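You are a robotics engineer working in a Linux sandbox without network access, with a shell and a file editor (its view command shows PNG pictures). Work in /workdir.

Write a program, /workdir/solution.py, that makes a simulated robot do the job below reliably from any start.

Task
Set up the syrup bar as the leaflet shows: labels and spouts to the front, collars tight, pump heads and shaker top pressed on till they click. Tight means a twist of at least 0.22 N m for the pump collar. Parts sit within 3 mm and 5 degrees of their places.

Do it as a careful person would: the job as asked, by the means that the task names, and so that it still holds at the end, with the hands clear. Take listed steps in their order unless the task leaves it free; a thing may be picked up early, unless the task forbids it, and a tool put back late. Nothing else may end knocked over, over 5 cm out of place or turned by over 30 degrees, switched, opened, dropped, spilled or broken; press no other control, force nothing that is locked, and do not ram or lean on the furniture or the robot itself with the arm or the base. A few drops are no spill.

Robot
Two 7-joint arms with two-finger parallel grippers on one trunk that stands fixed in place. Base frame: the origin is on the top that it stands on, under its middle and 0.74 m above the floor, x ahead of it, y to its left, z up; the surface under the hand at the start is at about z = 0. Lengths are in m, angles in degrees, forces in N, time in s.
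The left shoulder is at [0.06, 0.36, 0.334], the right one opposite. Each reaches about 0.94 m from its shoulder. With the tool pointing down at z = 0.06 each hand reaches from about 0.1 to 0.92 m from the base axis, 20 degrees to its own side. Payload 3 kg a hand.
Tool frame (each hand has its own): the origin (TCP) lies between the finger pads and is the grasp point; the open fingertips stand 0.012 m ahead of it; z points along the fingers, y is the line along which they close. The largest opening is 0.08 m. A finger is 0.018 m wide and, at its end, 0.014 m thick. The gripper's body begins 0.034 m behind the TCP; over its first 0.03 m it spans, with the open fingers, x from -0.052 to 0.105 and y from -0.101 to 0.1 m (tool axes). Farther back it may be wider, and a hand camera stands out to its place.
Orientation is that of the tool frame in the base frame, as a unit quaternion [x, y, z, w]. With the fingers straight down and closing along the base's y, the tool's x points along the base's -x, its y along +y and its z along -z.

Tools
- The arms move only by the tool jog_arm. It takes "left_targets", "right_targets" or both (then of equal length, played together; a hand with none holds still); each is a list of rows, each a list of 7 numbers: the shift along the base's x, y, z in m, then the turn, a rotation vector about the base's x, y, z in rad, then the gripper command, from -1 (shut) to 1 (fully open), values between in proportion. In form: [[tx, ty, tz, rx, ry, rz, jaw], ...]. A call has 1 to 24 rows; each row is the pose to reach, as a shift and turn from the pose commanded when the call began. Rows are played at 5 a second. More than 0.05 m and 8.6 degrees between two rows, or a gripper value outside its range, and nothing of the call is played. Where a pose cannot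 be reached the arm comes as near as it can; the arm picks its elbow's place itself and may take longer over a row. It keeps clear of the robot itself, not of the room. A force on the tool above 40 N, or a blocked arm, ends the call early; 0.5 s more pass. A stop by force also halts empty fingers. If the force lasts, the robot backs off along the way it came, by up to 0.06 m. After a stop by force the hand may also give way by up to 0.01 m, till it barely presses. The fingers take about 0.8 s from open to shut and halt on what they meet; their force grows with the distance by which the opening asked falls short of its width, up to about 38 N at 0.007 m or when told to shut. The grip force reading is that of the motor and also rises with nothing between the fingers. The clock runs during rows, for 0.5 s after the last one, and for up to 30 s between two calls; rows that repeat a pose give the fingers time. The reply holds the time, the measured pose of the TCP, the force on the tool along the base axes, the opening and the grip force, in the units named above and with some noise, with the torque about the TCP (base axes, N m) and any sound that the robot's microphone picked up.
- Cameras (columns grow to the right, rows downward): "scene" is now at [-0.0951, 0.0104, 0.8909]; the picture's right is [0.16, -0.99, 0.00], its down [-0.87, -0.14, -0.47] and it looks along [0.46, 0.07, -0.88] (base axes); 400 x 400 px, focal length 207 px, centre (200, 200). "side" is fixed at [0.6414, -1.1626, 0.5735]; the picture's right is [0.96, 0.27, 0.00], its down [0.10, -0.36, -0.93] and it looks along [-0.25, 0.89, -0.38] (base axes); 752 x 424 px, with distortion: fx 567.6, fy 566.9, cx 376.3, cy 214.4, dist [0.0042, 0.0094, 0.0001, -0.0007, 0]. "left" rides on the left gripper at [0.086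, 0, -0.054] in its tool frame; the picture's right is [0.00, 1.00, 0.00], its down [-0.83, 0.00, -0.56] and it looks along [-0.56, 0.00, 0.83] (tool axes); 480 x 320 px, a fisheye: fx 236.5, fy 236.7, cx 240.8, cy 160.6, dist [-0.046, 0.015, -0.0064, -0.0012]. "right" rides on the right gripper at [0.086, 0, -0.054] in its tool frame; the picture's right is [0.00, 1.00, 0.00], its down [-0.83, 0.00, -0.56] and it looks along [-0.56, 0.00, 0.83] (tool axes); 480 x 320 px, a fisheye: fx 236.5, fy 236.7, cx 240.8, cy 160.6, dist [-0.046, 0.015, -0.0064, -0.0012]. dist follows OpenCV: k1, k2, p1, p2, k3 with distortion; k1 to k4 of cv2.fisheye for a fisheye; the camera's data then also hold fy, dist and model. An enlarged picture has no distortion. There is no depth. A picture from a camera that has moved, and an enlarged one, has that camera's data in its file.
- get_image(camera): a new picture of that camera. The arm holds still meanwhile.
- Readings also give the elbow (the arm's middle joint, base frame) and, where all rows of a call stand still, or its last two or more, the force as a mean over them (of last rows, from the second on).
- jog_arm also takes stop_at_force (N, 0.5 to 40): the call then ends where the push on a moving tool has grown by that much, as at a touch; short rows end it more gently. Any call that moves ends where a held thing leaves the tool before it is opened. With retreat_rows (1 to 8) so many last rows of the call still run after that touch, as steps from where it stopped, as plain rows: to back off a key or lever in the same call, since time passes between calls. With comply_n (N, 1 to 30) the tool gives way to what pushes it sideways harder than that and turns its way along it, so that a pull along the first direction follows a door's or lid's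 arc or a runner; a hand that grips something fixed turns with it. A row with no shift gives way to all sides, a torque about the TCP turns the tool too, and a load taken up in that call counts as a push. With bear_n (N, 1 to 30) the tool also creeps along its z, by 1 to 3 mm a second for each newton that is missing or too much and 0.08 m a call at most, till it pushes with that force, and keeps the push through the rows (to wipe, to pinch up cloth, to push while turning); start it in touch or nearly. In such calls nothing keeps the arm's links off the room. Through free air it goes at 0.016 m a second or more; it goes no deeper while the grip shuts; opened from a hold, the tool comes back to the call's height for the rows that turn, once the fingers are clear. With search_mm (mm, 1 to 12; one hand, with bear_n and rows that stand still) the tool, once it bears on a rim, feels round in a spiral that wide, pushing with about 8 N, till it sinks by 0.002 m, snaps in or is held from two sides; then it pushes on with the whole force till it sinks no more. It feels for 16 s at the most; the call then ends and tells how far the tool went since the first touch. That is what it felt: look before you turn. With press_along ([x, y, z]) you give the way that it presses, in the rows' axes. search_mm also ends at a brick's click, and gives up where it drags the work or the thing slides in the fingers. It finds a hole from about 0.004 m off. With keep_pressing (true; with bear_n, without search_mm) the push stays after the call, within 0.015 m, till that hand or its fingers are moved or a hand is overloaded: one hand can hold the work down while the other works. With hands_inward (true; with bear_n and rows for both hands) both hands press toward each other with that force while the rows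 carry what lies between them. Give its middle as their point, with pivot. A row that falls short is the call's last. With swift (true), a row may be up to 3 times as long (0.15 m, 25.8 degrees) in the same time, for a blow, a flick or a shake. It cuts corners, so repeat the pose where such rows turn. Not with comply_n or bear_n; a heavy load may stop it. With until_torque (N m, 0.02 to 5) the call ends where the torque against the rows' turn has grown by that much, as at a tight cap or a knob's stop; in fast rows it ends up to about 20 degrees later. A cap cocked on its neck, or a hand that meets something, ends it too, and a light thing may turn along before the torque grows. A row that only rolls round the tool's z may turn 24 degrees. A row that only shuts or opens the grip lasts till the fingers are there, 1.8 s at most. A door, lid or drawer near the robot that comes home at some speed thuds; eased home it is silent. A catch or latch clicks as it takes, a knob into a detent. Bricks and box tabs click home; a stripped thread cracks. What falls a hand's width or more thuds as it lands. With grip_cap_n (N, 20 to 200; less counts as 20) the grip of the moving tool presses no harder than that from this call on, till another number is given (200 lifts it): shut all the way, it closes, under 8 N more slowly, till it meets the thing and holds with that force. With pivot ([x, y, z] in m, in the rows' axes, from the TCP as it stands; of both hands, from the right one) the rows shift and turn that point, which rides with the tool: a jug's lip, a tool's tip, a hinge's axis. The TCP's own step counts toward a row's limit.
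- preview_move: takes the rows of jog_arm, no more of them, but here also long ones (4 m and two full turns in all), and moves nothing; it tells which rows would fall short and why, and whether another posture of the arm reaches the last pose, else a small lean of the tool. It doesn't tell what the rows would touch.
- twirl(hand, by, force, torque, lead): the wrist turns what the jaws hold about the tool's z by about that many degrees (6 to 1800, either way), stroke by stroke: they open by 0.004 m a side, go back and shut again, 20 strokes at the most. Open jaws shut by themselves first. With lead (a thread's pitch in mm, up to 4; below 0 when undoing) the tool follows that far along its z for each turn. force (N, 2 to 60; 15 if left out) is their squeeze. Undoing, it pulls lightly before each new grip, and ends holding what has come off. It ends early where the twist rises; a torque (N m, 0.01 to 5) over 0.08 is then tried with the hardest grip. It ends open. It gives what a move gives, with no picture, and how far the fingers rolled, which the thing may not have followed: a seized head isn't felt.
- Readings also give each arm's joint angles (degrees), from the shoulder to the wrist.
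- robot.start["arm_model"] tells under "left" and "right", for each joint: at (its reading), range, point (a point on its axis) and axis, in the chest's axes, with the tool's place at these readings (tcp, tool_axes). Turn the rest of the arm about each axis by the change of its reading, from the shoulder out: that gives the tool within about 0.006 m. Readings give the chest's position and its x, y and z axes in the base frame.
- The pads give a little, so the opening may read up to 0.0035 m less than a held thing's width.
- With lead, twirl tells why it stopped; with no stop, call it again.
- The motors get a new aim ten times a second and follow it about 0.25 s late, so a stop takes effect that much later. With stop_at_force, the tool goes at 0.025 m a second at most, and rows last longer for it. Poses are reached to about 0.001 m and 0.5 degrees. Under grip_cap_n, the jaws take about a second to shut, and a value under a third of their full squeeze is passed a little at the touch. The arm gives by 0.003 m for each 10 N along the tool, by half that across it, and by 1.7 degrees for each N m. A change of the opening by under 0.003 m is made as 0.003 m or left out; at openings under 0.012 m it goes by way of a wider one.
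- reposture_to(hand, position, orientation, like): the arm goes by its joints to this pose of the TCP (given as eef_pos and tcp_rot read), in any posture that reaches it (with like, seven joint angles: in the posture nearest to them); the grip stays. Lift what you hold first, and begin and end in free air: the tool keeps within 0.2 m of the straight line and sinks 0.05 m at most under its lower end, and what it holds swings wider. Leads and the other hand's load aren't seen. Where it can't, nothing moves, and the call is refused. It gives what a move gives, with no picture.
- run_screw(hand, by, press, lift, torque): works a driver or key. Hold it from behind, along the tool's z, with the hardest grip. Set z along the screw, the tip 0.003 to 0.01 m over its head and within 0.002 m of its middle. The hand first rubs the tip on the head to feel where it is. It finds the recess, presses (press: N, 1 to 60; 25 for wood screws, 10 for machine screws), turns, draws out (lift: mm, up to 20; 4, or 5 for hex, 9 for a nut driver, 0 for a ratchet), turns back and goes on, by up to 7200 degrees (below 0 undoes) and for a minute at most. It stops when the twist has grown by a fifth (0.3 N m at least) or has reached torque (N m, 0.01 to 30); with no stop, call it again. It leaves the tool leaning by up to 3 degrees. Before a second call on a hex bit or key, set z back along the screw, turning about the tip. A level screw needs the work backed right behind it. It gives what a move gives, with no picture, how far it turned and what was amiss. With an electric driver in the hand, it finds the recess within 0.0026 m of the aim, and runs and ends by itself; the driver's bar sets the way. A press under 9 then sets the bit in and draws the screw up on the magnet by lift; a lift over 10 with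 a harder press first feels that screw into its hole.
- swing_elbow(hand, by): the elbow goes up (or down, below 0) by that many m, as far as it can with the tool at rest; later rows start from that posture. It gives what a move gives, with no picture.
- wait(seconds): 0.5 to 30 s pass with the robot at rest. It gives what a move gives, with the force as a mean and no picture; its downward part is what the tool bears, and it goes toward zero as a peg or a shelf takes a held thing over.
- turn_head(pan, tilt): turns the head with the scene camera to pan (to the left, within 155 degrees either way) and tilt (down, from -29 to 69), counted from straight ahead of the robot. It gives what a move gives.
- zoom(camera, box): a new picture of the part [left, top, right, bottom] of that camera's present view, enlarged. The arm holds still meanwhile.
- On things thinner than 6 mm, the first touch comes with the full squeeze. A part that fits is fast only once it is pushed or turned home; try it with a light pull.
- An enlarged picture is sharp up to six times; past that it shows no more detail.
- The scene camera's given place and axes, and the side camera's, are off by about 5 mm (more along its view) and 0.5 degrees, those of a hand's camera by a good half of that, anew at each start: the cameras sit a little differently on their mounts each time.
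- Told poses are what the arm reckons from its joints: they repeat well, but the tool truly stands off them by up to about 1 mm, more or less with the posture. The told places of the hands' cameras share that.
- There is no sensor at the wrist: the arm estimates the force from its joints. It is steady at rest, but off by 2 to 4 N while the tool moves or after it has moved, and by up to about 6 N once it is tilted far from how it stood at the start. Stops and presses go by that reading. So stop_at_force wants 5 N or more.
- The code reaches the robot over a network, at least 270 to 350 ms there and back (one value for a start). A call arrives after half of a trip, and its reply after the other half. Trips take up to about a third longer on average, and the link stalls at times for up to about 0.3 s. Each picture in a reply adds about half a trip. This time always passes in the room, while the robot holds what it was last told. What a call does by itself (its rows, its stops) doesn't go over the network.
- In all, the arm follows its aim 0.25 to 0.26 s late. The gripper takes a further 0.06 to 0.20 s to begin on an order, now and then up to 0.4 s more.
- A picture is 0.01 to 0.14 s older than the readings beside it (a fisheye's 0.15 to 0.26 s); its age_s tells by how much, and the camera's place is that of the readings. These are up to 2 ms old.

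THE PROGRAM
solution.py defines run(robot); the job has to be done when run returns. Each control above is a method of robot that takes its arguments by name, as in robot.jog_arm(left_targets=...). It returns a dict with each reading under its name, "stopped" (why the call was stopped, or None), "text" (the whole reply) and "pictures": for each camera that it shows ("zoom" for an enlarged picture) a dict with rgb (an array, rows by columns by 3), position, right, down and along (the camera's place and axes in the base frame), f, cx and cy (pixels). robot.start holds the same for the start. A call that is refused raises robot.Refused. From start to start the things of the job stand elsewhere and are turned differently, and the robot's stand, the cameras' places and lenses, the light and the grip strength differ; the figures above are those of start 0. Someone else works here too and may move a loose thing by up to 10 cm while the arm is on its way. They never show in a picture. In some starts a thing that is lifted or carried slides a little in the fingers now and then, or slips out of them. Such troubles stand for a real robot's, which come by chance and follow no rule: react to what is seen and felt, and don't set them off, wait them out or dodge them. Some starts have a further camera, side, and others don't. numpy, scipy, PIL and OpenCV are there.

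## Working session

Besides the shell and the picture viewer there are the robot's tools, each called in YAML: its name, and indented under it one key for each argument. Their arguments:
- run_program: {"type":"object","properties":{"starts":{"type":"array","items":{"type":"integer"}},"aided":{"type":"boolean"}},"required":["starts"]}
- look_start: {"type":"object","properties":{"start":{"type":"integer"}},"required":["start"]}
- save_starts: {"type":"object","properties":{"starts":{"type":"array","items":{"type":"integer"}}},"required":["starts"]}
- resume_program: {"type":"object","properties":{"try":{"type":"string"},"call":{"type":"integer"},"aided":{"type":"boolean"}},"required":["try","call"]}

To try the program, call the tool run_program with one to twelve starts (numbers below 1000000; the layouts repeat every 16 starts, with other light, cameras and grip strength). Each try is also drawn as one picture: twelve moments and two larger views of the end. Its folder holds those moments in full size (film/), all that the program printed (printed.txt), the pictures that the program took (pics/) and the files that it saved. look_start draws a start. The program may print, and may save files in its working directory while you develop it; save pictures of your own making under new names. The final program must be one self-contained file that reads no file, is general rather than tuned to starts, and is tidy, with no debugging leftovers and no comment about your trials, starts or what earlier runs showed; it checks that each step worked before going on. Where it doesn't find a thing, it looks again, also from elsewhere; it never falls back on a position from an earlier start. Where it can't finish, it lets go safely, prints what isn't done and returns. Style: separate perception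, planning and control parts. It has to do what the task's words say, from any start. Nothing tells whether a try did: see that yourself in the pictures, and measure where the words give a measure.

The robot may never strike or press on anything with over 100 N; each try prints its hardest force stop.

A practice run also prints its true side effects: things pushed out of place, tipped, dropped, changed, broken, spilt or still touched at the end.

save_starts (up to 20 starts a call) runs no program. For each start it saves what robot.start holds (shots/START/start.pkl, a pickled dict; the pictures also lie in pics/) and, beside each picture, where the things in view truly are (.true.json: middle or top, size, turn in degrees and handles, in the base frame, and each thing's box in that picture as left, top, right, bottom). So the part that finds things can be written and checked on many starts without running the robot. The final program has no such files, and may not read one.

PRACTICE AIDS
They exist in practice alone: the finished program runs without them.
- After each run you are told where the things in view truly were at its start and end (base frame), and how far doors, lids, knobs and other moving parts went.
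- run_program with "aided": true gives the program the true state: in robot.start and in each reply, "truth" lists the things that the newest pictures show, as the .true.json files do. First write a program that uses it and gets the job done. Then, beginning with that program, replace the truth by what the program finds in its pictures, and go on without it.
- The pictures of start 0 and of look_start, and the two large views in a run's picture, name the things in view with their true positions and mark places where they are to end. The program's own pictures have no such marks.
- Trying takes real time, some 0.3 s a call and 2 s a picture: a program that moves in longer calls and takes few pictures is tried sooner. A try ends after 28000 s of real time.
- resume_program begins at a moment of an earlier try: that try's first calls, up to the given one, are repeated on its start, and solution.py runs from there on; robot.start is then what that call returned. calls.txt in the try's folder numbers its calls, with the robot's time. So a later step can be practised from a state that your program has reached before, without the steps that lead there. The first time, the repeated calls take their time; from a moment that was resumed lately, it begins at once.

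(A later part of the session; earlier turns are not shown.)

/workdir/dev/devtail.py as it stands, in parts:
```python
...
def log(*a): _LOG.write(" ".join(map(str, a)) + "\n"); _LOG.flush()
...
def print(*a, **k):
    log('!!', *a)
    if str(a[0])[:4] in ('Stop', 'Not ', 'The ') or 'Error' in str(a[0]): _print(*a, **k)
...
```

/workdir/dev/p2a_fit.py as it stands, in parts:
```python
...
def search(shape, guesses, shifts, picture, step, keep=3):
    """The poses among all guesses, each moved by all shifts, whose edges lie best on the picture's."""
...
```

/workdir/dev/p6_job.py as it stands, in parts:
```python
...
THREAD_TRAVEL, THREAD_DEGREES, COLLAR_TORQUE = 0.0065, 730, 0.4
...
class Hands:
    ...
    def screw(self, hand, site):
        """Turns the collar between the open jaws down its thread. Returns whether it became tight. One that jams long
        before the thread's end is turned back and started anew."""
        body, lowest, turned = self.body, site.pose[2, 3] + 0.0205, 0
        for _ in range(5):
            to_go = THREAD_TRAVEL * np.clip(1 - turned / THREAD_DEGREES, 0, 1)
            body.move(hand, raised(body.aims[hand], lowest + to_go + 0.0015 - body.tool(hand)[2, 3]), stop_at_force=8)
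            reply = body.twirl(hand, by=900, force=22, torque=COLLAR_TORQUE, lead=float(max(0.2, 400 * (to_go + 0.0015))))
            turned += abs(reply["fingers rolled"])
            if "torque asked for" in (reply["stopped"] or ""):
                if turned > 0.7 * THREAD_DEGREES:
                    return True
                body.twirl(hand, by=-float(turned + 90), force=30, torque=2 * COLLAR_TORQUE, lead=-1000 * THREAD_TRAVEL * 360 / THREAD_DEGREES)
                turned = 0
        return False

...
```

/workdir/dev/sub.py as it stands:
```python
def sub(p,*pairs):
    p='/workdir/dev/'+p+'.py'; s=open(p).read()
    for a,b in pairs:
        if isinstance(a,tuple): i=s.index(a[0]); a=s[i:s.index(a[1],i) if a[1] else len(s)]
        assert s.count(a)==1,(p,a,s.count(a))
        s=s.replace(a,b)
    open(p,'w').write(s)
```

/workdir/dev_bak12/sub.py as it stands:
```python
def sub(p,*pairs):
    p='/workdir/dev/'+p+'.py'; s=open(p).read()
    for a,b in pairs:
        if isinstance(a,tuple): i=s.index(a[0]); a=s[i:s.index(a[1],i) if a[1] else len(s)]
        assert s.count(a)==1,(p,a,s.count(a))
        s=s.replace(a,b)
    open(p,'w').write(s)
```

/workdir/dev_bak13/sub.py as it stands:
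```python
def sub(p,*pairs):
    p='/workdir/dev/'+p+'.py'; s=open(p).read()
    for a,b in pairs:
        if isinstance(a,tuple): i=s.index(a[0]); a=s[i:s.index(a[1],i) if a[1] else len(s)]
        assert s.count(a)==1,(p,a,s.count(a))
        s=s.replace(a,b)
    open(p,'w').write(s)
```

```bash
cd /workdir; python3 - <<'E'
exec(open('/workdir/dev/sub.py').read())
sub('p6_job',("by=900, force=22, torque=COLLAR_TORQUE","by=900, force=35, torque=COLLAR_TORQUE"),("force=30, torque=2 * COLLAR_TORQUE","force=45, torque=2 * COLLAR_TORQUE"))
E
cat dev/chk.py | cut -c1-200
python3 - <<'E'
import re,glob,collections,numpy as np
R='runs/0[34]*/log.txt'
files=[f for f in sorted(glob.glob(R)) if f.split('/')[1][:3] in ('036','038','039','041','042','044')]
press=collections.Counter(); spir=collections.Counter(); sup=collections.defaultdict(list); inh=collections.defaultdict(list)
for f in files:
    site=None; seq=[]
    for l in open(f):
        if l.startswith('== '): site=l[3:].strip().split(' of ')[0]; site='flask' if site.endswith('flask') else site; seq=[]
        m=re.search(r"'stop_at_force': (7|11|22|33)\}",l)
        if m and site in('head','shaker top'):
            seq.append(m.group(1))
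        if 'search_mm' in l: spir[site]+=1; seq.append('S')
        if ('snap' in l or 'click' in l) and site in('head','shaker top'): press[site,' '.join(seq[-4:])]+=1
        m=re.search(r'measure (.*?) ([\d.]+) (\d+) moved',l)
        if m: sup[('flask' if 'flask' in m.group(1) else m.group(1))].append((float(m.group(2)),f.split('/')[1],l.split()[0]))
        m=re.search(r'in hand ([\d.]+)',l)
        if m: inh[site].append(float(m.group(1)))
for k,v in sorted(press.items()): print(k,v)
print(spir)
for k,v in sup.items():
    a=np.array([x[0] for x in v]); print(k,len(a),np.histogram(a,[0,.2,.25,.3,.35,.4,.45,.5,.6,1.01])[0])
for k,v in inh.items(): print('hand',k,len(v),np.histogram(v,[0,.2,.25,.3,.35,.4,.45,.5,.6,1.01])[0])
E
```

```text
# chk.py RUNPREFIX : verdict per start, and v/a.png with the end views
import sys,glob,re,pickle,os,collections; sys.path.insert(0,'/workdir/dev')
from lib import *
ims=[]
for d in sorted(glob.glob(f'/workdir/runs/{sys.argv[1]}_start*'),key=lambda d:int(d.split('start')[1])):
    L=open(d+'/log.txt').read().split('\n'); s=d.split('start')[1]; out=[]
    if os.path.exists(d+'/end.png'): ims.append(label(bright(cv2.imread(d+'/end.png')[...,::-1].copy()),s))
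    tr=pickle.load(open(d+'/end.pkl','rb')) if os.path.exists(d+'/end.pkl') else []
    st=[t for t in tr if t['name']=='syrup stand']; worst=[0,0]
    for t in tr if st else []:
        a=np.radians(st[0]['yaw']); R=np.array([[np.cos(a),np.sin(a)],[-np.sin(a),np.cos(a)]]); p=np.r_[R@(np.array(t['centre'][:2])-st[0]['centre'][:2]),t['centre'][2]]*1000
        n=t['name']; X=np.array([-152,-76,0,76]); fl=[k for k,f in enumerate(('cake','choc','rasp','mint')) if n.startswith(f)]; x=X[fl[0]] if fl else X[np.abs(X-p[0]).argmin()]
        want={'drip trough':(-38,-33.5,26),'pump':(x,25.5,113),'pump collar':(x,25.5,147),'pump head':(x,5,190.5),'sprinkle shaker':(152,25.5,50),'shaker top':(152,25.5,82)}.get(n,(x,25.5,83.5) if fl 
        if want is None: continue
        e=np.linalg.norm(p-want); y=abs((t['yaw']-st[0]['yaw']+180)%360-180) if fl or n=='pump head' else abs((t['yaw']-st[0]['yaw']+90)%180-90) if 'trough' in n else 0
        worst=[max(worst[0],e),max(worst[1],y)]
        if e>2.7 or y>3.5 or t['tilt']>2: out.append(f"OFF {n} {(p-want).round(1)} {y:.0f}deg tilt {t['tilt']}")
    snaps=sum('snap' in l or 'click' in l for l in L if l.startswith('#')); tight=sum('torque asked for' in l for l in L)
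    tt=[float(m[1]) for l in L for m in [re.search(r' t (\d+\.\d) p',l)] if m]
    c=collections.Counter(l[3:] for l in L if l.startswith('!!'))
    bad=[f"#{m[1]} {m[2].split(' 0.')[0][-14:]} {max(np.abs(e)):.1f}" for l in L for m in [re.search(r'#(\d+) (in hand|measure.*?) \d.*?ERR \[(.*?)\]',l)] if m for e in [np.array(m[3].split(),float)] 
    print(s,f'{tt[-1]:.0f}s worst {worst[0]:.1f}mm {worst[1]:.0f}deg snaps {snaps} tight {tight}','thuds',sum('thud' in l for l in L),'spiral',sum('search_mm' in l for l in L),'|','; '.join(k+(f' x{v}
save('a.png',grid(ims,4))
('head', '11 S 7 22') 1
('head', '7 11 22') 8
('head', '7 11 7 22') 4
('head', '7 11 S 22') 2
('head', '7 22') 205
('head', '7 7 11 22') 1
('head', '7 7 22') 17
('head', '7 7 7 22') 3
('shaker top', '11 S 22 33') 2
('shaker top', '11 S 7 22') 1
('shaker top', '7 11') 3
('shaker top', '7 11 22') 7
('shaker top', '7 11 22 33') 1
('shaker top', '7 11 S 22') 5
('shaker top', '7 22') 35
('shaker top', '7 7 11 22') 2
('shaker top', '7 7 22') 3
Counter({'drip trough': 11, 'shaker top': 8, 'collar': 7, 'sprinkle shaker': 5, 'flask': 5, 'head': 3, 'pump': 1})
drip trough 283 [  1   1   0   0   1   6  13 104 157]
stand 697 [  0   0   0   1   1   2   3  73 617]
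flask 1589 [   0    0    0    3    0    3   21  274 1288]
pump 1239 [   0    0    0    0    1    6   23  122 1087]
pump collar 743 [ 14   0   0   0   0   0   0   3 726]
pump head 1298 [   3    0    0    0    1    3    8  108 1175]
sprinkle shaker 259 [ 0  2 10 24 27 42 42 68 44]
shaker top 195 [  2   1   0   0   0   0   0   1 191]
sprinkle shaker#0 1 [0 1 0 0 0 0 0 0 0]
pump head#2 9 [0 0 0 0 0 0 0 3 6]
pump head#0 6 [0 0 0 0 0 0 0 1 5]
shaker top#0 1 [0 0 1 0 0 0 0 0 0]
pump head#1 6 [0 0 0 0 0 0 0 1 5]
hand drip trough 136 [ 0  0  0  1  0  1  2 51 81]
hand flask 514 [  0   0   0   0   1   0   0  15 498]
hand pump 502 [  1   1   2   4   1   9  61 197 226]
hand collar 361 [  0   0   0   0   0   0   0   1 360]
hand head 272 [  0   0   3   1   1   1   3  25 238]
hand sprinkle shaker 60 [ 0  0  0  2  6  3 12 22 15]
hand shaker top 66 [ 0  0  0  0  0  2  0  3 61]
```

```bash
cd /workdir; cat dev/p1_shapes.py | cut -c1-190
```

```text
# ======================================================================================================
# The things. A thing's frame stands at the middle of its foot, z up, with its front toward -y.
# ======================================================================================================

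def segment(a, b, spacing):
    a, b = np.array(a, float), np.array(b, float)
    count = max(2, int(np.linalg.norm(b - a) / spacing))
    t = (np.arange(count)[:, None] + 0.75) / (count + 0.5)
    return np.hstack([a + t * (b - a), np.tile(unit(b - a), (count, 1))])


def circle(radius, z, count, x=0.0, y=0.0):
    angle = np.arange(count) * 2 * np.pi / count
    c, s, one = np.cos(angle), np.sin(angle), np.ones(count)
    return np.stack([x + radius * c, y + radius * s, z * one, -s, c, 0 * one], 1)


def placed(rows, T):
    """Rows of edge points and tangents, moved by T."""
    return np.hstack([apply(T, rows[:, :3]), rows[:, 3:] @ T[:3, :3].T])


def rectangle(x, y, z, spacing, corner=0.0):
    return ([segment((x[0] + corner, v, z), (x[1] - corner, v, z), spacing) for v in y]
            + [segment((u, y[0] + corner, z), (u, y[1] - corner, z), spacing) for u in x])


def span(middle, half):
    return middle - half, middle + half


def walls(x, y, z, thickness):
    return [box((x[0], x[0] + thickness), y, z), box((x[1] - thickness, x[1]), y, z),
            box(x, (y[0], y[0] + thickness), z), box(x, (y[1] - thickness, y[1]), z)]


@dataclass(eq=False)
class Shape:
    """`creases` are rows of edge points with their tangents and `barrels` (radius, z0, z1, x, y) the round parts
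    whose outline is seen. `opaque` solids hide what lies behind them and `bulk` is kept clear of. `lid` is the height of
    the level face that is looked for, with `marks` that show only from well above. The edges repeat after a turn by
    `symmetry` (0 for any turn)."""
    name: str
    creases: list
    opaque: list
    bulk: list
    barrels: list = field(default_factory=list)
    lid: float = 0.0
    symmetry: float = 0.0
    marks: list = field(default_factory=list)

    @property
    def kind(self):
        return self

    @property
    def points(self):
        return np.vstack(self.creases)[:, :3]

    @property
    def radius(self):
        return np.linalg.norm(self.points[:, :2], axis=1).max()

    def edges(self, eye):
        rows = self.creases + (self.marks if eye[2] - self.lid > 0.45 * np.hypot(*eye[:2]) else [])
        for radius, z0, z1, *middle in self.barrels:
            dx, dy = eye[:2] - middle
            for side in (-1, 1) if np.hypot(dx, dy) > 2 * radius else ():
                angle = np.arctan2(dy, dx) + side * np.arccos(radius / np.hypot(dx, dy))
                outward = np.array([np.cos(angle), np.sin(angle)])
                if (outward * middle >= 0).all():
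                    x, y = middle + radius * outward
                    rows.append(segment((x, y, z0), (x, y, z1), max((radius + np.hypot(*middle) / 2) / 6, 0.001)))
        return rows


@dataclass(eq=False)
class Fallen(Shape):
    """A part as it may lie after a fall. About a quarter turn round its y makes it the shape `righted`, whose
    frame has the pose `rest` in this one's. From a lean of `slack` it rocks the rest of the way by itself."""
    righted: Shape = None
    rest: np.ndarray = None
    slack: float = 0.0

    @property
    def kind(self):
        return self.righted.kind

    @property
    def risen(self):
        """The pose in which it is let go so as to stand at the origin."""
        T = inverse(self.rest) @ pose(rotation=turn("y", -self.slack))
        return raised(T, -apply(T, self.points)[:, 2].min())

    def edges(self, eye):
        return [placed(rows, self.rest) for rows in self.righted.edges(apply(inverse(self.rest), eye))]


def toppled(shape, middle, lean=90, roll=0, slack=0):
    """The shape fallen toward -x, with what was the height `middle` of its axis above the origin (angles in degrees)."""
    T = pose(rotation=turn("y", -lean * DEG) @ turn("z", roll * DEG))
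    rest = shifted(T, -middle * T[:3, 2] * [1, 1, 0] - apply(T, shape.points)[:, 2].min() * UP)
    return Fallen(shape.name, [placed(rows, rest) for rows in shape.creases], moved(shape.opaque, rest), moved(shape.bulk, rest),
                  lid=apply(rest, middle * UP)[2], symmetry=2 * np.pi, righted=shape, rest=rest, slack=slack * DEG)


def overturned(lying, slack=0):
    """A part on its head, from its shape on its side."""
    shape = toppled(lying, lying.lid, 180 - lean_of(lying.rest) / DEG, slack=slack)
    return replace(shape, lid=shape.points[:, 2].max(), symmetry=2 * np.pi * (shape.kind is HEAD))


FLOOR_Z = 0.016
POCKET_X, POCKET_Y = (-0.152, -0.076, 0.0, 0.076), 0.0255
RING_X, TROUGH_X, TROUGH_Y = 0.152, -0.038, -0.0335


def stand_shape():
    plate = span(0, 0.1948), span(0, 0.0623)
    rim, bed = (span(TROUGH_X, 0.15), span(TROUGH_Y, 0.025)), (span(TROUGH_X, 0.146), span(TROUGH_Y, 0.021))
    creases = rectangle(*plate, FLOOR_Z - 0.0003, 0.005, 0.003) + rectangle(*plate, 0.0003, 0.005, 0.003)
    creases += rectangle(*rim, 0.022, 0.008) + rectangle(*bed, 0.022, 0.008) + rectangle(*bed, FLOOR_Z, 0.008)
    creases += [circle(0.0276, 0.036, 36, RING_X, POCKET_Y), circle(0.0247, 0.036, 36, RING_X, POCKET_Y),
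                circle(0.0276, FLOOR_Z, 24, RING_X, POCKET_Y)]
    opaque = [box(*plate, (0.001, FLOOR_Z - 0.001)), cylinder(0.0276, (0.01, 0.036), RING_X, POCKET_Y)] + walls(*rim, (0.01, 0.022), 0.004)
    for x in POCKET_X:
        for half, z, spacing in ((0.031, 0.044, 0.005), (0.028, 0.044, 0.005), (0.031, FLOOR_Z, 0.008), (0.026, FLOOR_Z, 0.008)):
            creases += rectangle(span(x, half), span(POCKET_Y, half), z, spacing)
        opaque += walls(span(x, 0.031), span(POCKET_Y, 0.031), (0.01, 0.044), 0.003)
    bulk = [box(*plate, (0, 0.022)), box((-0.183, 0.107), span(POCKET_Y, 0.031), (0, 0.044)),
            cylinder(0.028, (0, 0.036), RING_X, POCKET_Y)]
    return Shape("stand", creases, opaque, bulk, lid=FLOOR_Z, symmetry=2 * np.pi)


def flask_shape(name):
    top, foot, core = span(0, 0.0245), span(0, 0.025), span(0, 0.0232)
    creases = rectangle(top, top, 0.103, 0.002, 0.004) + rectangle(foot, foot, 0.001, 0.004, 0.005)
    creases += [circle(0.014, 0.1343, 20), circle(0.0107, 0.134, 14), circle(0.023, 0.1028, 28)]
    barrels = [(0.014, 0.117, 0.134, 0, 0)] + [(0.005, 0.004, 0.098, x, y) for x in span(0, 0.02) for y in span(0, 0.02)]
    opaque = [box(core, core, (0.001, 0.103)), cylinder(0.0135, (0.1, 0.133))]
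    return Shape(name, creases, opaque, [box(top, top, (0, 0.103)), cylinder(0.015, (0.1, 0.135))], barrels, 0.103, np.pi / 2)


def round_shape(name, steps, rings, lid):
    """A turned part from its steps (radius, z0, z1) and its visible rings (radius, z)."""
    solids = [cylinder(radius, (z0, z1)) for radius, z0, z1 in steps]
    creases = [circle(radius, z, int(16 + 1800 * radius)) for radius, z in rings]
    return Shape(name, creases, solids, solids, [(*step, 0, 0) for step in steps], lid)


def stacked(lower, upper, height):
    """The shape of one turned part with another on it."""
    lift = upright(0, 0, height)
    return replace(lower, creases=lower.creases + [rows + [0, 0, height, 0, 0, 0] for rows in upper.creases],
                   opaque=lower.opaque + moved(upper.opaque, lift),
                   barrels=lower.barrels + [np.add(barrel, (0, height, height, 0, 0)) for barrel in upper.barrels])


def head_shape():
    body = round_shape("pump head", [(0.014, 0, 0.0188)],
                       [(0.014, 0.0188), (0.012, 0.0209), (0.014, 0.0137), (0.014, 0.0), (0.0046, 0.0)], 0.02)
    sides, tip, heights = span(0, 0.004), -0.0552, ((0.0192, 0.0163), (0.011, 0.0104))
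    spout = [segment((x, -0.014, root), (x, tip, end), 0.0015) for x in sides for root, end in heights]
    spout += [segment((sides[0], tip, z), (sides[1], tip, z), 0.0015) for _, z in heights]
    spout += [segment((x, tip, 0.0104), (x, tip, 0.0163), 0.0015) for x in sides]
    solids = body.bulk + [box(sides, (tip, -0.01), (0.011, 0.0163)),
                          box(sides, (0.0003, 0.045), (-0.004, 0)).moved(pose((0, tip, 0.0163), turn("x", 4 * DEG)))]
    return replace(body, creases=body.creases + spout, opaque=solids, bulk=body.bulk + [box(sides, (tip, -0.01), (0.0105, 0.019))],
                   symmetry=2 * np.pi)


def top_shape():
    rings = [(0.0231, z) for z in (0.0, 0.0121, 0.014, 0.0161)] + [(0.0215, 0.0177), (0.0207, 0.0)]
    body = round_shape("shaker top", [(0.0232, 0.0, 0.0161)], rings, 0.0177)
    dots = [circle(0.0015, 0.0177, 6, *middle[:2]) for radius, count in ((0, 1), (0.0068, 6), (0.0136, 12))
            for middle in circle(radius, 0, count)]
    solids = body.bulk + [cylinder(0.0213, (0.016, 0.0177))]
    return replace(body, marks=dots, opaque=solids, bulk=solids, symmetry=np.pi / 3)


def trough_shape():
    x, y, inside = span(0, 0.145), span(0, 0.02), (span(0, 0.1424), span(0, 0.0174))
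    creases = (rectangle(span(0, 0.1445), span(0, 0.0197), 0.02, 0.002, 0.005) + rectangle(*inside, 0.02, 0.002, 0.004)
               + rectangle(*inside, 0.003, 0.002, 0.004) + rectangle(x, y, 0.001, 0.004, 0.006))
    creases = [rows[::3] if len(rows) > 30 else rows for rows in creases]
    opaque = walls(span(0, 0.1442), span(0, 0.0192), (0, 0.019), 0.0014) + [box(x, y, (0, 0.001))]
    return Shape("drip trough", creases, opaque, walls(x, y, (0, 0.02), 0.0015), lid=0.02, symmetry=np.pi)


def rack_shape():
    x, y = span(0, 0.109), span(0, 0.0217)
    creases = rectangle(x, y, RACK_Z, 0.004) + [circle(0.0136, RACK_Z + 0.0015, 16, hole) for hole in RACK_HOLES]
    return Shape("rack", creases, [box(x, y, (RACK_Z - 0.012, RACK_Z))], [box(x, span(0, 0.031), (0, RACK_Z))],
                 lid=RACK_Z, symmetry=np.pi)


def leaflet_shape():
    lean = pose(rotation=turn("x", 60 * DEG))
    flat = rectangle(span(0, 0.212), (0, 0.302), 0, 0.008) + rectangle((0.01, 0.196), (0.015, 0.074), 0, 0.003)
    bulk = [box(span(0, 0.214), (0, 0.306), (-0.02, 0)).moved(lean), box(span(0, 0.214), (0.12, 0.2), (0, 0.2))]
    return Shape("leaflet", [placed(rows, lean) for rows in flat], bulk[:1], bulk, symmetry=2 * np.pi)


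RACK_Z, RACKED_Z, RACK_HOLES = 0.122, 0.006, (-0.078, -0.026, 0.026, 0.078)
STAND, TROUGH, HEAD, TOP = stand_shape(), trough_shape(), head_shape(), top_shape()
FLASKS = [flask_shape(flavour + " flask") for flavour in ("cake batter", "chocolate", "raspberry", "mint")]
RACK, LEAFLET = rack_shape(), leaflet_shape()
PUMP = round_shape("pump", [(0.003, 0.001, 0.064), (0.009, 0.081, 0.116), (0.0136, 0.116, 0.1175), (0.006, 0.1175, 0.145), (0.004, 0.146, 0.155)],
                   [(0.003, 0.0005), (0.0135, 0.1175), (0.006, 0.1448), (0.004, 0.155), (0.003, 0.156)], 0.1175)
COLLAR = round_shape("pump collar", [(0.0184, 0.0, 0.013)], [(0.0177, 0.0171), (0.0065, 0.0171), (0.0182, 0.0), (0.014, 0.0)], 0.017)
COLLAR.opaque = COLLAR.bulk = COLLAR.bulk + [cylinder(0.0177, (0.013, 0.0171))]
SHAKER = round_shape("sprinkle shaker", [(0.022, 0.002, 0.0547)],
                     [(0.022, 0.0), (0.022, 0.0547), (0.0188, 0.0575), (0.0165, 0.0575), (0.0196, 0.0666), (0.0166, 0.0676)], 0.03)
SHAKER.bulk = SHAKER.bulk + [cylinder(0.0196, (0.054, 0.068))]
COLLAR_Z = 0.1035
COLLARED_PUMP = stacked(PUMP, COLLAR, COLLAR_Z)

LYING_PUMP = toppled(PUMP, 0.1, 84.8)
FALLEN = {PUMP: [LYING_PUMP], SHAKER: [toppled(SHAKER, 0.03)], **{flask: [toppled(flask, 0.055)] for flask in FLASKS},
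          COLLAR: [toppled(COLLAR, 0.0085, slack=25)], TOP: [toppled(TOP, 0.009, 97, slack=25)],
          HEAD: [toppled(HEAD, 0.01, roll=roll, slack=20) for roll in (-10.5, 190.5)]}
for cap in (COLLAR, TOP):
    FALLEN[cap].append(overturned(FALLEN[cap][0]))
FALLEN[HEAD].append(overturned(toppled(HEAD, 0.01), 18))
```

```bash
cd /workdir; for r in 036 038 039 041 042 044; do grep -H -E 'measure sprinkle shaker 0\.(2|3[0-2])' runs/${r}_*/log.txt; done | sed -E 's/runs\/|\/log.txt//g' | cut -c1-150; cat dev/regress.py | cut -c1-250; cat dev/fitlib.py | cut -c1-220
```

```text
036_start145:   #565 measure sprinkle shaker 0.31 262 moved [-0.4  1.1  0.1] -0.2 ERR [-1.6  2.3  0.1] yaw 0.0 tilt 0.0/0
036_start147:   #533 measure sprinkle shaker 0.26 256 moved [-0.6 -1.2 -0. ] -0.0 ERR [ 0.9  2.8 -0. ] yaw -0.0 tilt 0.0/0
036_start150:   #606 measure sprinkle shaker 0.32 263 moved [-1.6  0.8  0.1] -0.1 ERR [-0.4  1.5  0.1] yaw -0.0 tilt 0.0/0
038_start156:   #516 measure sprinkle shaker 0.29 263 moved [0.2 1.  0. ] -0.0 ERR [-0.9  2.6  0. ] yaw -0.0 tilt 0.0/0
038_start157:   #743 measure sprinkle shaker 0.32 252 moved [-0.7  0.7 -0. ] 0.0 ERR [ 0.3 -0.6 -0. ] yaw 0.0 tilt 0.0/0
038_start165:   #548 measure sprinkle shaker 0.24 235 moved [-1.1  0.4  0.1] -0.1 ERR [-2.7  0.2  0.1] yaw -0.0 tilt 0.0/0
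038_start174:   #562 measure sprinkle shaker 0.28 265 moved [0.5 0.7 0. ] 0.1 ERR [2.7 2.6 0. ] yaw -0.0 tilt 0.0/0
038_start174:   #571 measure sprinkle shaker 0.32 266 moved [0.2 1.1 0.4] 0.0 ERR [1.6 2.7 0.4] yaw 0.0 tilt 0.0/0
038_start175:   #494 measure sprinkle shaker 0.29 264 moved [ 0.9  0.7 -0.1] -0.2 ERR [ 2.   1.  -0.1] yaw -0.0 tilt 0.0/0
039_start176:   #582 measure sprinkle shaker 0.32 266 moved [0.3 0.5 0.2] 0.0 ERR [-0.8 -0.2  0.2] yaw -0.0 tilt 0.0/0
039_start177:   #548 measure sprinkle shaker 0.31 261 moved [-0.   0.8  0.3] -0.2 ERR [-1.   2.6  0.3] yaw -0.0 tilt 0.0/0
039_start180:   #614 measure sprinkle shaker 0.29 263 moved [-0.3  1.6  0.1] 0.0 ERR [-1.   2.7  0.1] yaw 0.0 tilt 0.0/0
039_start182:   #561 measure sprinkle shaker 0.29 290 moved [ 0.4 -0.4 -0. ] 0.0 ERR [ 0.8  4.4 -0. ] yaw 0.0 tilt 0.0/0
041_start205:   #580 measure sprinkle shaker 0.29 262 moved [0.3 1.4 0.1] -0.0 ERR [0.1 1.7 0.1] yaw 0.0 tilt 0.0/0
042_start209:   #533 measure sprinkle shaker 0.25 267 moved [0.1 0.8 0.1] -0.2 ERR [-0.9  0.2  0.1] yaw 0.0 tilt 0.0/0
042_start211:   #567 measure sprinkle shaker 0.27 230 moved [-1.1 -3.3 -0. ] 0.1 ERR [-0.8  5.  -0. ] yaw -0.0 tilt 0.0/0
042_start211:   #577 measure sprinkle shaker 0.22 259 moved [-0.2 -0.   0.2] 0.0 ERR [0.9 3.  0.2] yaw 0.0 tilt 0.0/0
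044_start225:   #547 measure sprinkle shaker 0.29 264 moved [-0.3  0.9  0. ] -0.2 ERR [-0.7  0.9  0. ] yaw 0.0 tilt 0.0/0
# regress.py SHAPE-substrings RUNGLOB [kind]: refit logged pictures, list errors
exec(open('/workdir/dev/fitlib.py').read())
import collections
key,pat=sys.argv[1],sys.argv[2]; kinds=sys.argv[3:] or ['hand','rest']
stats=collections.defaultdict(list)
for run in sorted(r.split('/')[-1] for r in glob.glob('/workdir/runs/'+pat)):
    try: F=fits(run,lambda f:any(k in f['shape'] for k in key.split(',')) and f['kind'] in kinds)
    except Exception as e: continue
    for f in F:
        S=COLLARED_PUMP if f.get('looks') else f['S']; p=f['pic']
        if f['kind']=='hand': fit=locate_in_hand(S,f['T'],f['tool'],p,False)
        elif S is TROUGH: fit=locate_trough(f['T'],p,*f['args'])
        elif S is HEAD: fit=locate_head(f['T'],p,*f['args'])
        else: fit=locate(S,f['T'],p,*f['args'])
        p._tones={}; moved_=np.linalg.norm(fit.pose[:3,3]-f['fit'][:3,3])*1000
        if not f['truth']:
            if moved_>1.2: print(run[4:],f['n'],f['kind'],f['shape'],'no truth; new-T',((fit.pose-f['T'])[:3,3]*1000).round(1),'old-T',((f['fit']-f['T'])[:3,3]*1000).round(1),'%.2f %.2f'%(fit.support,f['support']))
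            continue
        dy=lambda T:np.degrees(wrap(yaw_of(T)-f['truth']['yaw']*DEG,S.symmetry or 1e-6))
        e,e0=err(f,fit.pose),err(f,f['fit'])
        name=f['shape'].split()[-1]
        stats[name,f['kind']].append((np.linalg.norm(e),abs(dy(fit.pose)),np.linalg.norm(e0),abs(dy(f['fit'])),fit.support,f['support']))
        if abs(dy(fit.pose))>3 and S is not TOP or np.linalg.norm(e)>2 and np.linalg.norm(e)>np.linalg.norm(e0)+.6 or abs(e[2])>2.5: print(run[4:],f['n'],f['kind'],f['shape'],'err',e.round(1),'yaw %.1f'%dy(fit.pose),'sup %.2f'%fit.support,'| old',e0.
for k,v in stats.items():
    v=np.array(v); print(k,len(v),'median',np.median(v,0).round(2),'p90',np.percentile(v,90,axis=0).round(2))
exec(open('/workdir/dev/offjob.py').read())
sys.path.insert(0,'/workdir/dev'); from lib import *
_src=open('/workdir/dev/off.py').read(); exec(_src[_src.index('def overlay'):])
CEN = {'stand': (0, 0, .022), 'drip trough': (0, 0, .01), 'pump': (0, 0, .078), 'pump collar': (0, 0, .0085), 'pump head': (0, -.0205, .0105), 'sprinkle shaker': (0, 0, .034), 'shaker top': (0, 0, .008)}
def fits(run, pick=lambda f: True):
    F=[f for f in pickle.load(open(f'/workdir/runs/{run}/fits.pkl','rb')) if pick(f)]
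    meta=pickle.load(open(f'/workdir/runs/{run}/pics.pkl','rb'))
    files=[f for f in sorted(glob.glob(f'/workdir/runs/{run}/pics/*zoom.png'),key=lambda f:int(f.split('/')[-1].split('_')[0])) if not f.split('/')[-1].startswith('000_')][-len(meta):]
    byn={m['n']:f for m,f in zip(meta,files)}
    for f in F:
        p=Picture(load_pic(byn[f['n']]),f['camera'],blockers=[Solid(*b) for b in f['blockers']]); p.pose=f['eye']; f['pic']=p; f['S']=_SHAPES[f['shape']]; f['run']=run
    return F
def err(f,T):
    t=f['truth']
    return (apply(T,CEN.get(f['shape'],(0,0,.0675)))-t['centre'])*1000 if t else np.full(3,np.nan)
```

```bash
cd /workdir; sed -n '/def overlay/,$p' dev/off.py | cut -c1-220; grep -n "^def " dev/lib.py | cut -c1-160; cat dev/p2a_fit.py | cut -c1-190
```

```text
def overlay(shape,T,pic,g=0.6,win=0.0006,im=None):
    im=bright(pic.rgb,g).copy() if im is None else im; o=Outline(shape,T,pic)
    if len(o.points)>5:
        off,sure,_=o.match(win)
        for (u,v),s in zip(o.uv,sure): cv2.circle(im,(int(round(u*8)),int(round(v*8))),6,(0,255,0) if s>0.4 else (255,0,0),-1,cv2.LINE_AA,3)
    return im
def desc(T): return f'xyz {T[:3,3]*1000} yaw {np.degrees(yaw_of(T)):.2f} lean {np.degrees(lean_of(T)):.2f}'
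def edge_report(shape,items,win=0.001,names=None):
    """per edge: best offsets (horizontal normal/radial, z) in mm"""
    acc={}
    for T,pic in items:
        eye=apply(inverse(T),pic.eye); rows=shape.edges(eye); ids=np.concatenate([[i if i<len(shape.creases) else -1-int(round(np.hypot(*r[0,:2])*1e4))]*len(r) for i,r in enumerate(rows)])
        o=Outline(shape,T,pic)
        if len(o.points)<6: continue
        off,sure,d=o.match(win); d=d@T[:3,:3]
        vert=np.abs(o.local[:,5])>0.9
        n=np.where(vert[:,None],unit(o.local[:,:3]*[1,1,0]),np.cross(o.local[:,3:],UP))
        for k in np.unique(ids[o.index]):
            m=ids[o.index]==k; acc.setdefault(k,[]).append(np.c_[(d*n).sum(1)[m],d[m,2],off[m],sure[m]])
    out={}
    for k,v in sorted(acc.items()):
        v=np.vstack(v); w=v[:,3]; x=np.zeros(2)
        for _ in range(6):
            ww=w/(1+((v[:,2]-v[:,:2]@x)/0.0002)**2); x=np.linalg.solve(v[:,:2].T@(v[:,:2]*ww[:,None])+0.05*np.eye(2),v[:,:2].T@(ww*v[:,2]))
        r=v[:,2]-v[:,:2]@x
        out[k]=(x*1000,w.mean(),np.median(np.abs(r[w>0.2]))*1000 if (w>.2).any() else 9,len(v))
    return out
def fit_dims(build,D,free,T,pics,mounts=None,wins=(0.003,0.002,0.0015,0.001,0.001,0.0007,0.0007,0.0005,0.0005,0.0005),calib=False,tfree=(0.02,0.02,1e-5,1e-5,1e-5,0.5),dsig=0.003):
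    D=dict(D); D0=dict(D); n=len(free); cams=list(HANDS); st=np.zeros(6+12)
    if mounts:
        for i,c in enumerate(cams): st[6+6*i:12+6*i]=np.r_[mounts[c][:3,3],Rotation.from_matrix(mounts[c][:3,:3]).as_rotvec()]
    for win in wins:
        sh=build(D); sp=np.r_[tfree,([.003]*3+[.006]*3)*2 if calib else [1e-7]*12,[dsig]*n]
        N=np.diag(sp**-2.); g=np.zeros(18+n); g[18:]=-np.array([D[k]-D0[k] for k in free])/dsig**2; TT=T@twist(st[:6]); S=[]
        alts=[build({**D,k:D[k]+1e-7}) for k in free]
        for p in pics:
            k=6+6*cams.index(p.camera); p.pose=p.told@twist(st[k:k+6]); o=Outline(sh,TT,p); eye=apply(inverse(TT),p.eye)
            if len(o.points)<6: continue
            off,sure,d=o.match(win); J=np.zeros((len(off),18+n)); J[:,:6]=levers(o.points,d,TT); J[:,k:k+6]=-levers(o.points,d,p.pose)
            base=np.vstack(sh.edges(eye))
            for j,a in enumerate(alts):
                e=np.vstack(a.edges(eye))
                if len(e)==len(base): J[:,18+j]=(((e-base)[o.index,:3]/1e-7)@TT[:3,:3].T*d).sum(1)
            w=sure/(0.6*win)**2; N+=J.T@(J*w[:,None]); g+=J.T@(w*off); S.append(sure.mean())
        x=np.linalg.solve(N,g); st+=x[:18]
        for j,k in enumerate(free): D[k]+=x[18+j]
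    sd=np.sqrt(np.diag(np.linalg.inv(N)))[18:]
    print(' '.join(f'{k}={D[k]*1000:.2f}({s*1000:.2f})' for k,s in zip(free,sd)),'support',np.array(S))
    return D,T@twist(st[:6]),{c:twist(st[6+6*i:12+6*i]) for i,c in enumerate(cams)}
2:def load_pic(path):
8:def proj(p,X):
17:def ortho(p,z=0,xr=(-0.2,0.9),yr=(-0.8,0.95),res=0.003):
22:def truth(s):
24:def save(name,rgb): cv2.imwrite('/workdir/v/'+name,np.ascontiguousarray(rgb[...,::-1]))
25:def grid(ims,n):
30:def run_pics(run):
37:def bright(im,g=0.7): return (255*(np.clip(im/np.percentile(im,99.5),0,1))**g).astype(np.uint8)
38:def label(im,t): im=np.ascontiguousarray(im); cv2.putText(im,str(t),(4,16),0,0.55,(0,255,255),1); return im
39:def stitched(run):


# ======================================================================================================
# Perception, part 1: pictures, and poses measured from the edges in them
# ======================================================================================================

CAMERA_ON_TOOL = pose((0.086, 0, -0.054), np.array([[0, -0.8272, -0.5619], [1, 0, 0], [0, -0.5619, 0.8272]]))
RESTING = np.array([0.02, 0.02, 0.0002, 0.001, 0.001, 0.5])
UNCALIBRATED = np.array([0.02, 0.02, 0.004, 0.005, 0.005, 0.5])
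HELD_FIRM = np.array([0.001, 0.001, 0.0004, 0.005, 0.002, 0.03])
SLID = np.array([0.002, 0.001, 0.003, 0.005, 0.003, 0.05])
SWUNG = np.array([0.002, 0.001, 0.003, 0.01, 0.06, 0.1])


def twist(values):
    return pose(values[:3], Rotation.from_rotvec(values[3:]).as_matrix())


def sample(image, uv):
    flat = np.asarray(uv, np.float32).reshape(-1, 2)
    padded = np.resize(flat, (max(1, -(-len(flat) // 1024)), 1024, 2))
    values = cv2.remap(image, padded, None, cv2.INTER_LINEAR, borderMode=cv2.BORDER_REPLICATE)
    return values.reshape((-1,) + image.shape[2:])[:len(flat)].reshape(np.shape(uv)[:-1] + image.shape[2:])


def hidden(points, eye, solids, slack=0.0003):
    """Which points have one of the solids between them and the eye."""
    result = np.zeros(len(points), bool)
    if not len(solids):
        return result
    centres = np.array([solid.frame[:3, 3] for solid in solids]) - eye
    sizes = np.linalg.norm([np.add(solid.half, (solid.radius, 0, 0)) for solid in solids], axis=1)
    grazed = (centres ** 2).sum(1)[:, None] - (centres @ unit(points - eye).T) ** 2 < sizes[:, None] ** 2
    for k in np.flatnonzero(grazed.any(1)):
        solid, back, chosen = solids[k], inverse(solids[k].frame), grazed[k] & ~result
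        start = apply(back, points[chosen])
        ray = apply(back, eye) - start + 1e-9
        half = np.array(solid.half) + [solid.radius, solid.radius, 0] - slack
        a, b = (-half - start) / ray, (half - start) / ray
        enter, leave = np.minimum(a, b).max(1), np.maximum(a, b).min(1)
        if solid.radius:
            square = (ray[:, :2] ** 2).sum(1)
            middle = -(start[:, :2] * ray[:, :2]).sum(1) / square
            reach = middle ** 2 - ((start[:, :2] ** 2).sum(1) - half[0] ** 2) / square
            enter = np.maximum(enter, middle - np.sqrt(np.maximum(reach, 0)))
            leave = np.minimum(leave, middle + np.sqrt(np.maximum(reach, 0)))
        result[chosen] = np.maximum(enter, 0) < np.minimum(leave, 1)
    return result


@dataclass
class Tones:
    """The smoothed logarithm of a picture's colours, with the size of its slope's noise."""
    image: np.ndarray
    noise: float
    blur: float

    @cached_property
    def edges(self):
        """For each pixel, twice the direction across an edge, as a vector that is as long as the edge is clear."""
        xx, yy, xy = np.zeros((3,) + self.image.shape[:2], np.float32)
        for channel in range(3):
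            gx, gy = (cv2.Sobel(self.image[..., channel], cv2.CV_32F, *order, scale=1 / 8) for order in ((1, 0), (0, 1)))
            xx += gx * gx
            yy += gy * gy
            xy += gx * gy
        window = 2 * int(self.blur + 0.5) + 1
        scale = cv2.dilate(xx + yy, np.ones((window, window))) + np.float32(2.5 * self.noise) ** 2
        return np.dstack([(xx - yy) / scale, 2 * xy / scale])


class Picture:
    """A picture with its camera. `mount` corrects the told pose; `blockers` are solids that may hide things."""

    def __init__(self, data, camera, mount=np.eye(4), blockers=()):
        self.rgb, self.camera, self.blockers = data["rgb"], camera, list(blockers)
        axes = Rotation.from_matrix(np.column_stack([data["right"], data["down"], data["along"]])).as_matrix()
        self.told = pose(data["position"], axes)
        self.pose = self.told @ mount
        self.focal = np.array([data["f"], data.get("fy", data["f"])])
        self.centre = np.array([data["cx"], data["cy"]]) - (0.5 if camera == "scene" else 0.0)
        self.fisheye = data["dist"] if data.get("model") == "fisheye" else None
        self.size = np.array(self.rgb.shape[1::-1])
        self.logarithm = np.log(self.rgb + np.float32(0.15 * np.percentile(self.rgb[::4, ::4], 75) + 2))
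        self._tones = {}

    @property
    def eye(self):
        return self.pose[:3, 3]

    def project(self, points):
        local = (points - self.eye) @ self.pose[:3, :3]
        if self.fisheye is None:
            return local[..., :2] / np.maximum(local[..., 2:], 1e-4) * self.focal + self.centre
        radius = np.linalg.norm(local[..., :2], axis=-1, keepdims=True) + 1e-12
        angle = np.minimum(np.arctan2(radius, local[..., 2:]), 1.4)
        bent = angle * np.polyval(np.r_[self.fisheye[::-1], 1], angle ** 2)
        return local[..., :2] / radius * bent * self.focal + self.centre

    def shows(self, uv, border=3):
        u, v = np.moveaxis(uv, -1, 0)
        inside = (u > border) & (v > border) & (u < self.size[0] - 1 - border) & (v < self.size[1] - 1 - border)
        return inside if self.fisheye is None else inside & (np.linalg.norm(uv - self.centre, axis=-1) < 0.48 * self.size[0])

    def grain(self, point):
        """The size of a pixel at this point."""
        return np.linalg.norm(point - self.eye) / self.focal[0]

    def tones(self, blur):
        blur = 2 ** (round(2 * np.log2(max(blur, 0.7))) / 2)
        if blur not in self._tones:
            image = cv2.GaussianBlur(self.logarithm, (0, 0), blur)
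            noise = np.median(np.linalg.norm(np.diff(image[::5], axis=1), axis=-1)) + 0.004 / blur
            self._tones[blur] = Tones(image, noise, blur)
        return self._tones[blur]


class Outline:
    """The edge points of a shape at pose T that a picture shows, or with `whole` all that face its camera."""

    def __init__(self, shape, T, picture, whole=False):
        eye = apply(inverse(T), picture.eye)
        rows = np.vstack(shape.edges(eye))
        keep = ~hidden(rows[:, :3], eye, shape.opaque) & (np.abs((unit(rows[:, :3] - eye) * rows[:, 3:]).sum(1)) < 0.96)
        if not whole:
            points = apply(T, rows[keep, :3])
            keep[keep] = picture.shows(picture.project(points)) & ~hidden(points, picture.eye, picture.blockers)
        self.picture, self.index, self.local = picture, np.flatnonzero(keep), rows[keep]
        self.place(T)

    def place(self, T):
        self.points = apply(T, self.local[:, :3])
        self.uv = self.picture.project(self.points)
        self.along = unit(self.picture.project(self.points + 1e-5 * self.local[:, 3:] @ T[:3, :3].T) - self.uv)
        self.across = self.along[:, ::-1] * [1, -1]

    def match(self, reach):
        """For each point: how far off the likeliest edge within `reach` lies, how sure that is, and
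        the direction in space in which that distance is counted."""
        picture = self.picture
        slopes = np.stack([((picture.project(self.points + 1e-5 * axis) - self.uv) * self.across).sum(1) / 1e-5
                           for axis in np.eye(3)], 1)
        scale = np.linalg.norm(slopes, axis=1)
        pixels = max(reach * np.median(scale), 1.3)
        blur = max(pixels / 5, 0.8)
        tones = picture.tones(blur)
        steps = np.arange(-pixels - 1.5 * blur, pixels + 1.6 * blur, blur / 2)
        steps -= steps.mean()
        strip = (self.uv[:, None, None] + steps[:, None, None] * self.across[:, None, None]
                 + blur * np.array([-3, -1, 1, 3])[:, None] * self.along[:, None, None])
        slope = np.gradient(sample(tones.image, strip), blur / 2, axis=1)
        strength = np.linalg.norm(slope.mean(2), axis=-1)
        ragged = slope.var(2).sum(-1)[:, 1:-1]
        before, here, after = strength[:, :-2], strength[:, 1:-1], strength[:, 2:]
        offsets = steps[1:-1] + blur / 4 * np.clip((after - before) / np.maximum(2 * here - before - after, 1e-9), -1, 1)
        clear = np.where((here > before) & (here >= after), here ** 2 / (here ** 2 + (1.5 * tones.noise) ** 2 + 2 * ragged), 0)
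        merit = clear * (here / strength.max(1, keepdims=True).clip(1e-9)) ** 0.7 * np.exp(-(offsets / pixels) ** 2)
        best = (np.arange(len(merit)), merit.argmax(1))
        sure = clear[best] * np.clip(1 - (offsets[best] / pixels) ** 2, 0, 1) ** 2
        return offsets[best] / scale, sure, slopes / scale[:, None]


@dataclass
class Fit:
    """A pose with its evidence: the shape's edge points that are in view, the directions across which they were
    looked for in the picture, and how surely each was found there."""
    pose: np.ndarray
    local: np.ndarray = field(default_factory=lambda: np.zeros((0, 3)))
    across: np.ndarray = field(default_factory=lambda: np.zeros((0, 3)))
    sure: np.ndarray = field(default_factory=lambda: np.zeros(0))

    @property
    def support(self):
        return self.sure.sum() / (len(self.sure) + 4)

    def support_against(self, rival):
        """The support from those edges alone that the rival has elsewhere."""
        gaps = ((apply(rival.pose, self.local) - apply(self.pose, self.local)) * self.across).sum(1)
        weights = np.clip(np.abs(gaps) / 0.001 - 0.3, 0, 1)
        return weights @ self.sure / (weights.sum() + 10)

    def lead_over(self, rival):
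        return self.support_against(rival) - rival.support_against(self)


def levers(points, directions, frame):
    """How a distance along each direction grows with a twist of the points in `frame`."""
    return np.hstack([directions @ frame[:3, :3], np.cross(points - frame[:3, 3], directions) @ frame[:3, :3]])


def refine(shape, T, picture, freedom=RESTING, reach=0.002, axes=None):
    """Draws the shape's edges onto those in the picture. `freedom` is how far the pose is likely to be
    from T, as shifts and turns in the frame `axes`."""
    axes = T if axes is None else axes
    fit, state = Fit(T), np.zeros(6)
    finest = max(0.0004, 1.3 * picture.grain(T[:3, 3]))
    for window in np.r_[np.geomspace(max(reach, finest), finest, 6), finest, finest]:
        outline = Outline(shape, fit.pose, picture)
        if len(outline.points) < 6:
            break
        offsets, sure, directions = outline.match(window)
        J = levers(outline.points, directions, shifted(axes, axes[:3, :3] @ state[:3]))
        weight = sure * min(1, 100 / len(sure)) / (0.6 * window) ** 2
        state = state + np.linalg.solve(np.diag(freedom ** -2.0) + J.T @ (J * weight[:, None]), J.T @ (weight * offsets) - state / freedom ** 2)
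        fit = Fit(axes @ twist(state) @ inverse(axes) @ T, outline.local[:, :3], directions, sure)
    return fit


def search(shape, guesses, shifts, picture, step, keep=3):
    """The poses among all guesses, each moved by all shifts, whose edges lie best on the picture's."""
    edges = picture.tones(0.7 * step / picture.grain(guesses[0][:3, 3])).edges
    scores = np.zeros((len(guesses), len(shifts)))
    for k, T in enumerate(guesses):
        outline = Outline(shape, T, picture)
        every = len(outline.points) // 120 + 1
        points, (nx, ny) = outline.points[::every], outline.across[::every].T
        uv = picture.project(points + shifts[:, None])
        seen = picture.shows(uv)
        agreement = np.einsum("spk,kp->sp", sample(edges, uv), [nx * nx - ny * ny, 2 * nx * ny])
        scores[k] = (agreement * seen).sum(1) / (seen.sum(1) + 10)
    found = []
    for _ in range(keep):
        k, i = np.unravel_index(scores.argmax(), scores.shape)
        found.append(shifted(guesses[k], shifts[i]))
        near = [j for j, T in enumerate(guesses) if np.linalg.norm(rotation_between(T, guesses[k])) < 15 * DEG]
        scores[np.ix_(near, np.linalg.norm(shifts - shifts[i], axis=1) < 2.5 * step)] = -1
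    return found


def grid_of(step, *spans):
    """Shifts within an ellipse whose half axes are the given vectors."""
    counts = [max(1, int(round(np.linalg.norm(v) / step))) for v in spans]
    t = np.stack(np.meshgrid(*[np.linspace(-1, 1, 2 * n + 1) for n in counts]), -1).reshape(-1, len(spans))
    return t[np.linalg.norm(t, axis=1) < 1.1] @ np.array(spans)


def locate(shape, T, picture, radius, swing=0.0, freedom=RESTING):
    """The best fit of an upright shape within `radius` of T (one number, or one each along its x and y), and turned
    by up to `swing` from it."""
    radii = np.broadcast_to(radius, 2)
    step = max(radii.min() / 14, 0.0007, 0.8 * picture.grain(T[:3, 3]))
    swing = min(swing, shape.symmetry / 2)
    count = int(np.ceil(swing * shape.radius / (2 * step)))
    guesses = [T @ upright(0, 0, 0, yaw) for yaw in np.linspace(-swing, swing, 2 * count + 1) * (count > 0)]
    if freedom[2] > 0.002:
        guesses = [shifted(G, depth * picture.pose[:3, 2]) for G in guesses for depth in freedom[2] * np.linspace(-2, 2, 7)]
    starts = search(shape, guesses, grid_of(step, *(T[:3, :2] * radii).T), picture, step)
    return max((refine(shape, start, picture, freedom, 2 * step) for start in starts), key=lambda fit: fit.support)


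def in_line_with(T, before):
    """The pose T, shifted along its x to where it was before. A view along the trough does not tell that shift well."""
    return T @ pose(((inverse(T) @ before)[0, 3], 0, 0))


def locate_trough(T, picture, radius, swing):
    """The long edges outweigh the ends, so these get a search of their own where the view is from the side."""
    fit = locate(TROUGH, T, picture, radius, swing)
    if abs(picture.pose[:3, 0] @ T[:3, 0]) > 0.7:
        return locate(TROUGH, fit.pose, picture, (1.5 * radius, 0.003))
    return replace(fit, pose=in_line_with(fit.pose, T))


def shows_turn(shape, T, picture):
    """Whether the picture can tell how the shape is turned about its axis: a turn of a degree has to move its edges."""
    outline = Outline(shape, T, picture)
    shifts = picture.project(apply(T @ upright(0, 0, 0, DEG), outline.local[:, :3])) - outline.uv
    return np.linalg.norm((shifts * outline.across).sum(1)) * picture.grain(T[:3, 3]) > 0.001


def locate_head(T, picture, radius, swing):
    """The round body outweighs the spout, so that gets a search of its own all round, unless it is out of sight."""
    if not shows_turn(HEAD, T, picture):
        return locate(HEAD, T, picture, radius, 0.0, np.r_[RESTING[:5], 0.001])
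    fit = locate(HEAD, T, picture, radius, swing)
    turned = locate(HEAD, fit.pose, picture, 0.0007, np.pi)
    return turned if turned.lead_over(fit) > 0.2 else fit


def relocate(shape, T, picture, radius, swing):
    """The fit of a thing that was last seen at T. A pose known to a few millimetres gives way only to a clearly better one."""
    if shape in (TROUGH, HEAD):
        return (locate_trough if shape is TROUGH else locate_head)(T, picture, radius, swing)
    fit, kept = locate(shape, T, picture, radius, swing), refine(shape, T, picture)
    return fit if radius > 0.005 or max(fit.lead_over(kept), fit.support - kept.support) > 0.16 else kept


def locate_in_hand(shape, T, tool, picture, jolted):
    """The fit of a shape that was held at T. Where that fits clearly better, it is taken to have slid down between
    the pads and rolled there or, if it was `jolted`, to have swung. A head rolls easily in any case."""
    rolls = {HEAD: 18, **{flask: 9 for flask in FLASKS}}.get(shape, 0) if shows_turn(shape, T, picture) else 0
    rolled = [T @ upright(0, 0, 0, yaw * DEG) for yaw in range(-rolls, rolls + 1, 2)]
    sideways, slide, tries = (0.0035, 0.013, 3) if shape is PUMP else (0.0014, 0.007, 1)
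    nudges = grid_of(0.0007, 0.0014 * tool[:3, 0], sideways * tool[:3, 1])
    starts = [T] + search(shape, rolled if jolted or shape is HEAD else [T], nudges, picture, 0.0007, tries)
    fits = [refine(shape, start, picture, HELD_FIRM, 0.0012, tool) for start in starts]
    firm = max(fits, key=lambda fit: fit.support - 30 * apart(fit.pose, T))
    swing = 14 if shape is TROUGH else 9
    count = int(swing * (np.linalg.norm(T[:3, 3] - tool[:3, 3]) / 0.135 + shape.radius / 0.18)) + 1
    pitches = np.linspace(-swing, swing, 2 * count + 1) * DEG if jolted else [0.0]
    guesses = [tool @ pose(rotation=turn("y", pitch)) @ inverse(tool) @ G for pitch in pitches for G in [firm.pose] + rolled[::2] * (rolls > 0)]
    down = unit(np.cross(np.cross(UP, tool[:3, 1]), tool[:3, 1]))
    shifts = grid_of(0.0008, 0.003 * np.cross(down, tool[:3, 1]), (slide + 0.006) * down) + slide * down
    starts = [firm.pose] + search(shape, guesses, shifts, picture, 0.0008, 5)
    fits = [refine(shape, start, picture, SWUNG if jolted else SLID, 0.0015, tool) for start in starts]
    slid = max(fits, key=lambda fit: fit.support)
    fit = slid if slid.lead_over(firm) > 0.2 and slid.support > firm.support + 0.04 else firm
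    return replace(fit, pose=in_line_with(fit.pose, T)) if shape is TROUGH else fit


def calibrate(shape, pictures, seen_at, known=None):
    """Fits a resting shape's pose, unless it is `known`, together with the error of the camera's mount, starting
    from where each picture by itself shows it. Returns the pose and the mount."""
    spread = np.r_[RESTING if known is None else [0.0003] * 6, [0.003] * 3, [0.006] * 3]
    state = np.zeros(12)
    T = upright(*seen_at[0][:2, 3], 0, yaw_of(seen_at[0])) if known is None else known
    in_camera = [inverse(picture.pose) @ seen for picture, seen in zip(pictures, seen_at)]
    for round_, window in enumerate((0.001, 0.001, 0.001, 0.001, 0.001, 0.0008, 0.0008)):
        normal, pull = np.diag(spread ** -2.0), -state / spread ** 2
        for picture, seen in zip(pictures, in_camera):
            picture.pose = picture.told @ twist(state[6:])
            joint = T @ twist(state[:6])
            outline = Outline(shape, picture.pose @ seen if round_ < 4 else joint, picture)
            offsets, sure, directions = outline.match(window)
            offsets = offsets + ((outline.points - apply(joint, outline.local[:, :3])) * directions).sum(1)
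            J = np.hstack([levers(outline.points, directions, joint), -levers(outline.points, directions, picture.pose)])
            weight = sure * min(1, 30 / len(sure)) / 0.0007 ** 2 / (1 + (round_ > 1) * (offsets / 0.001) ** 2)
            normal, pull = normal + J.T @ (J * weight[:, None]), pull + J.T @ (weight * offsets)
        state = state + np.linalg.solve(normal, pull)
    return T @ twist(state[:6]), twist(state[6:])
```

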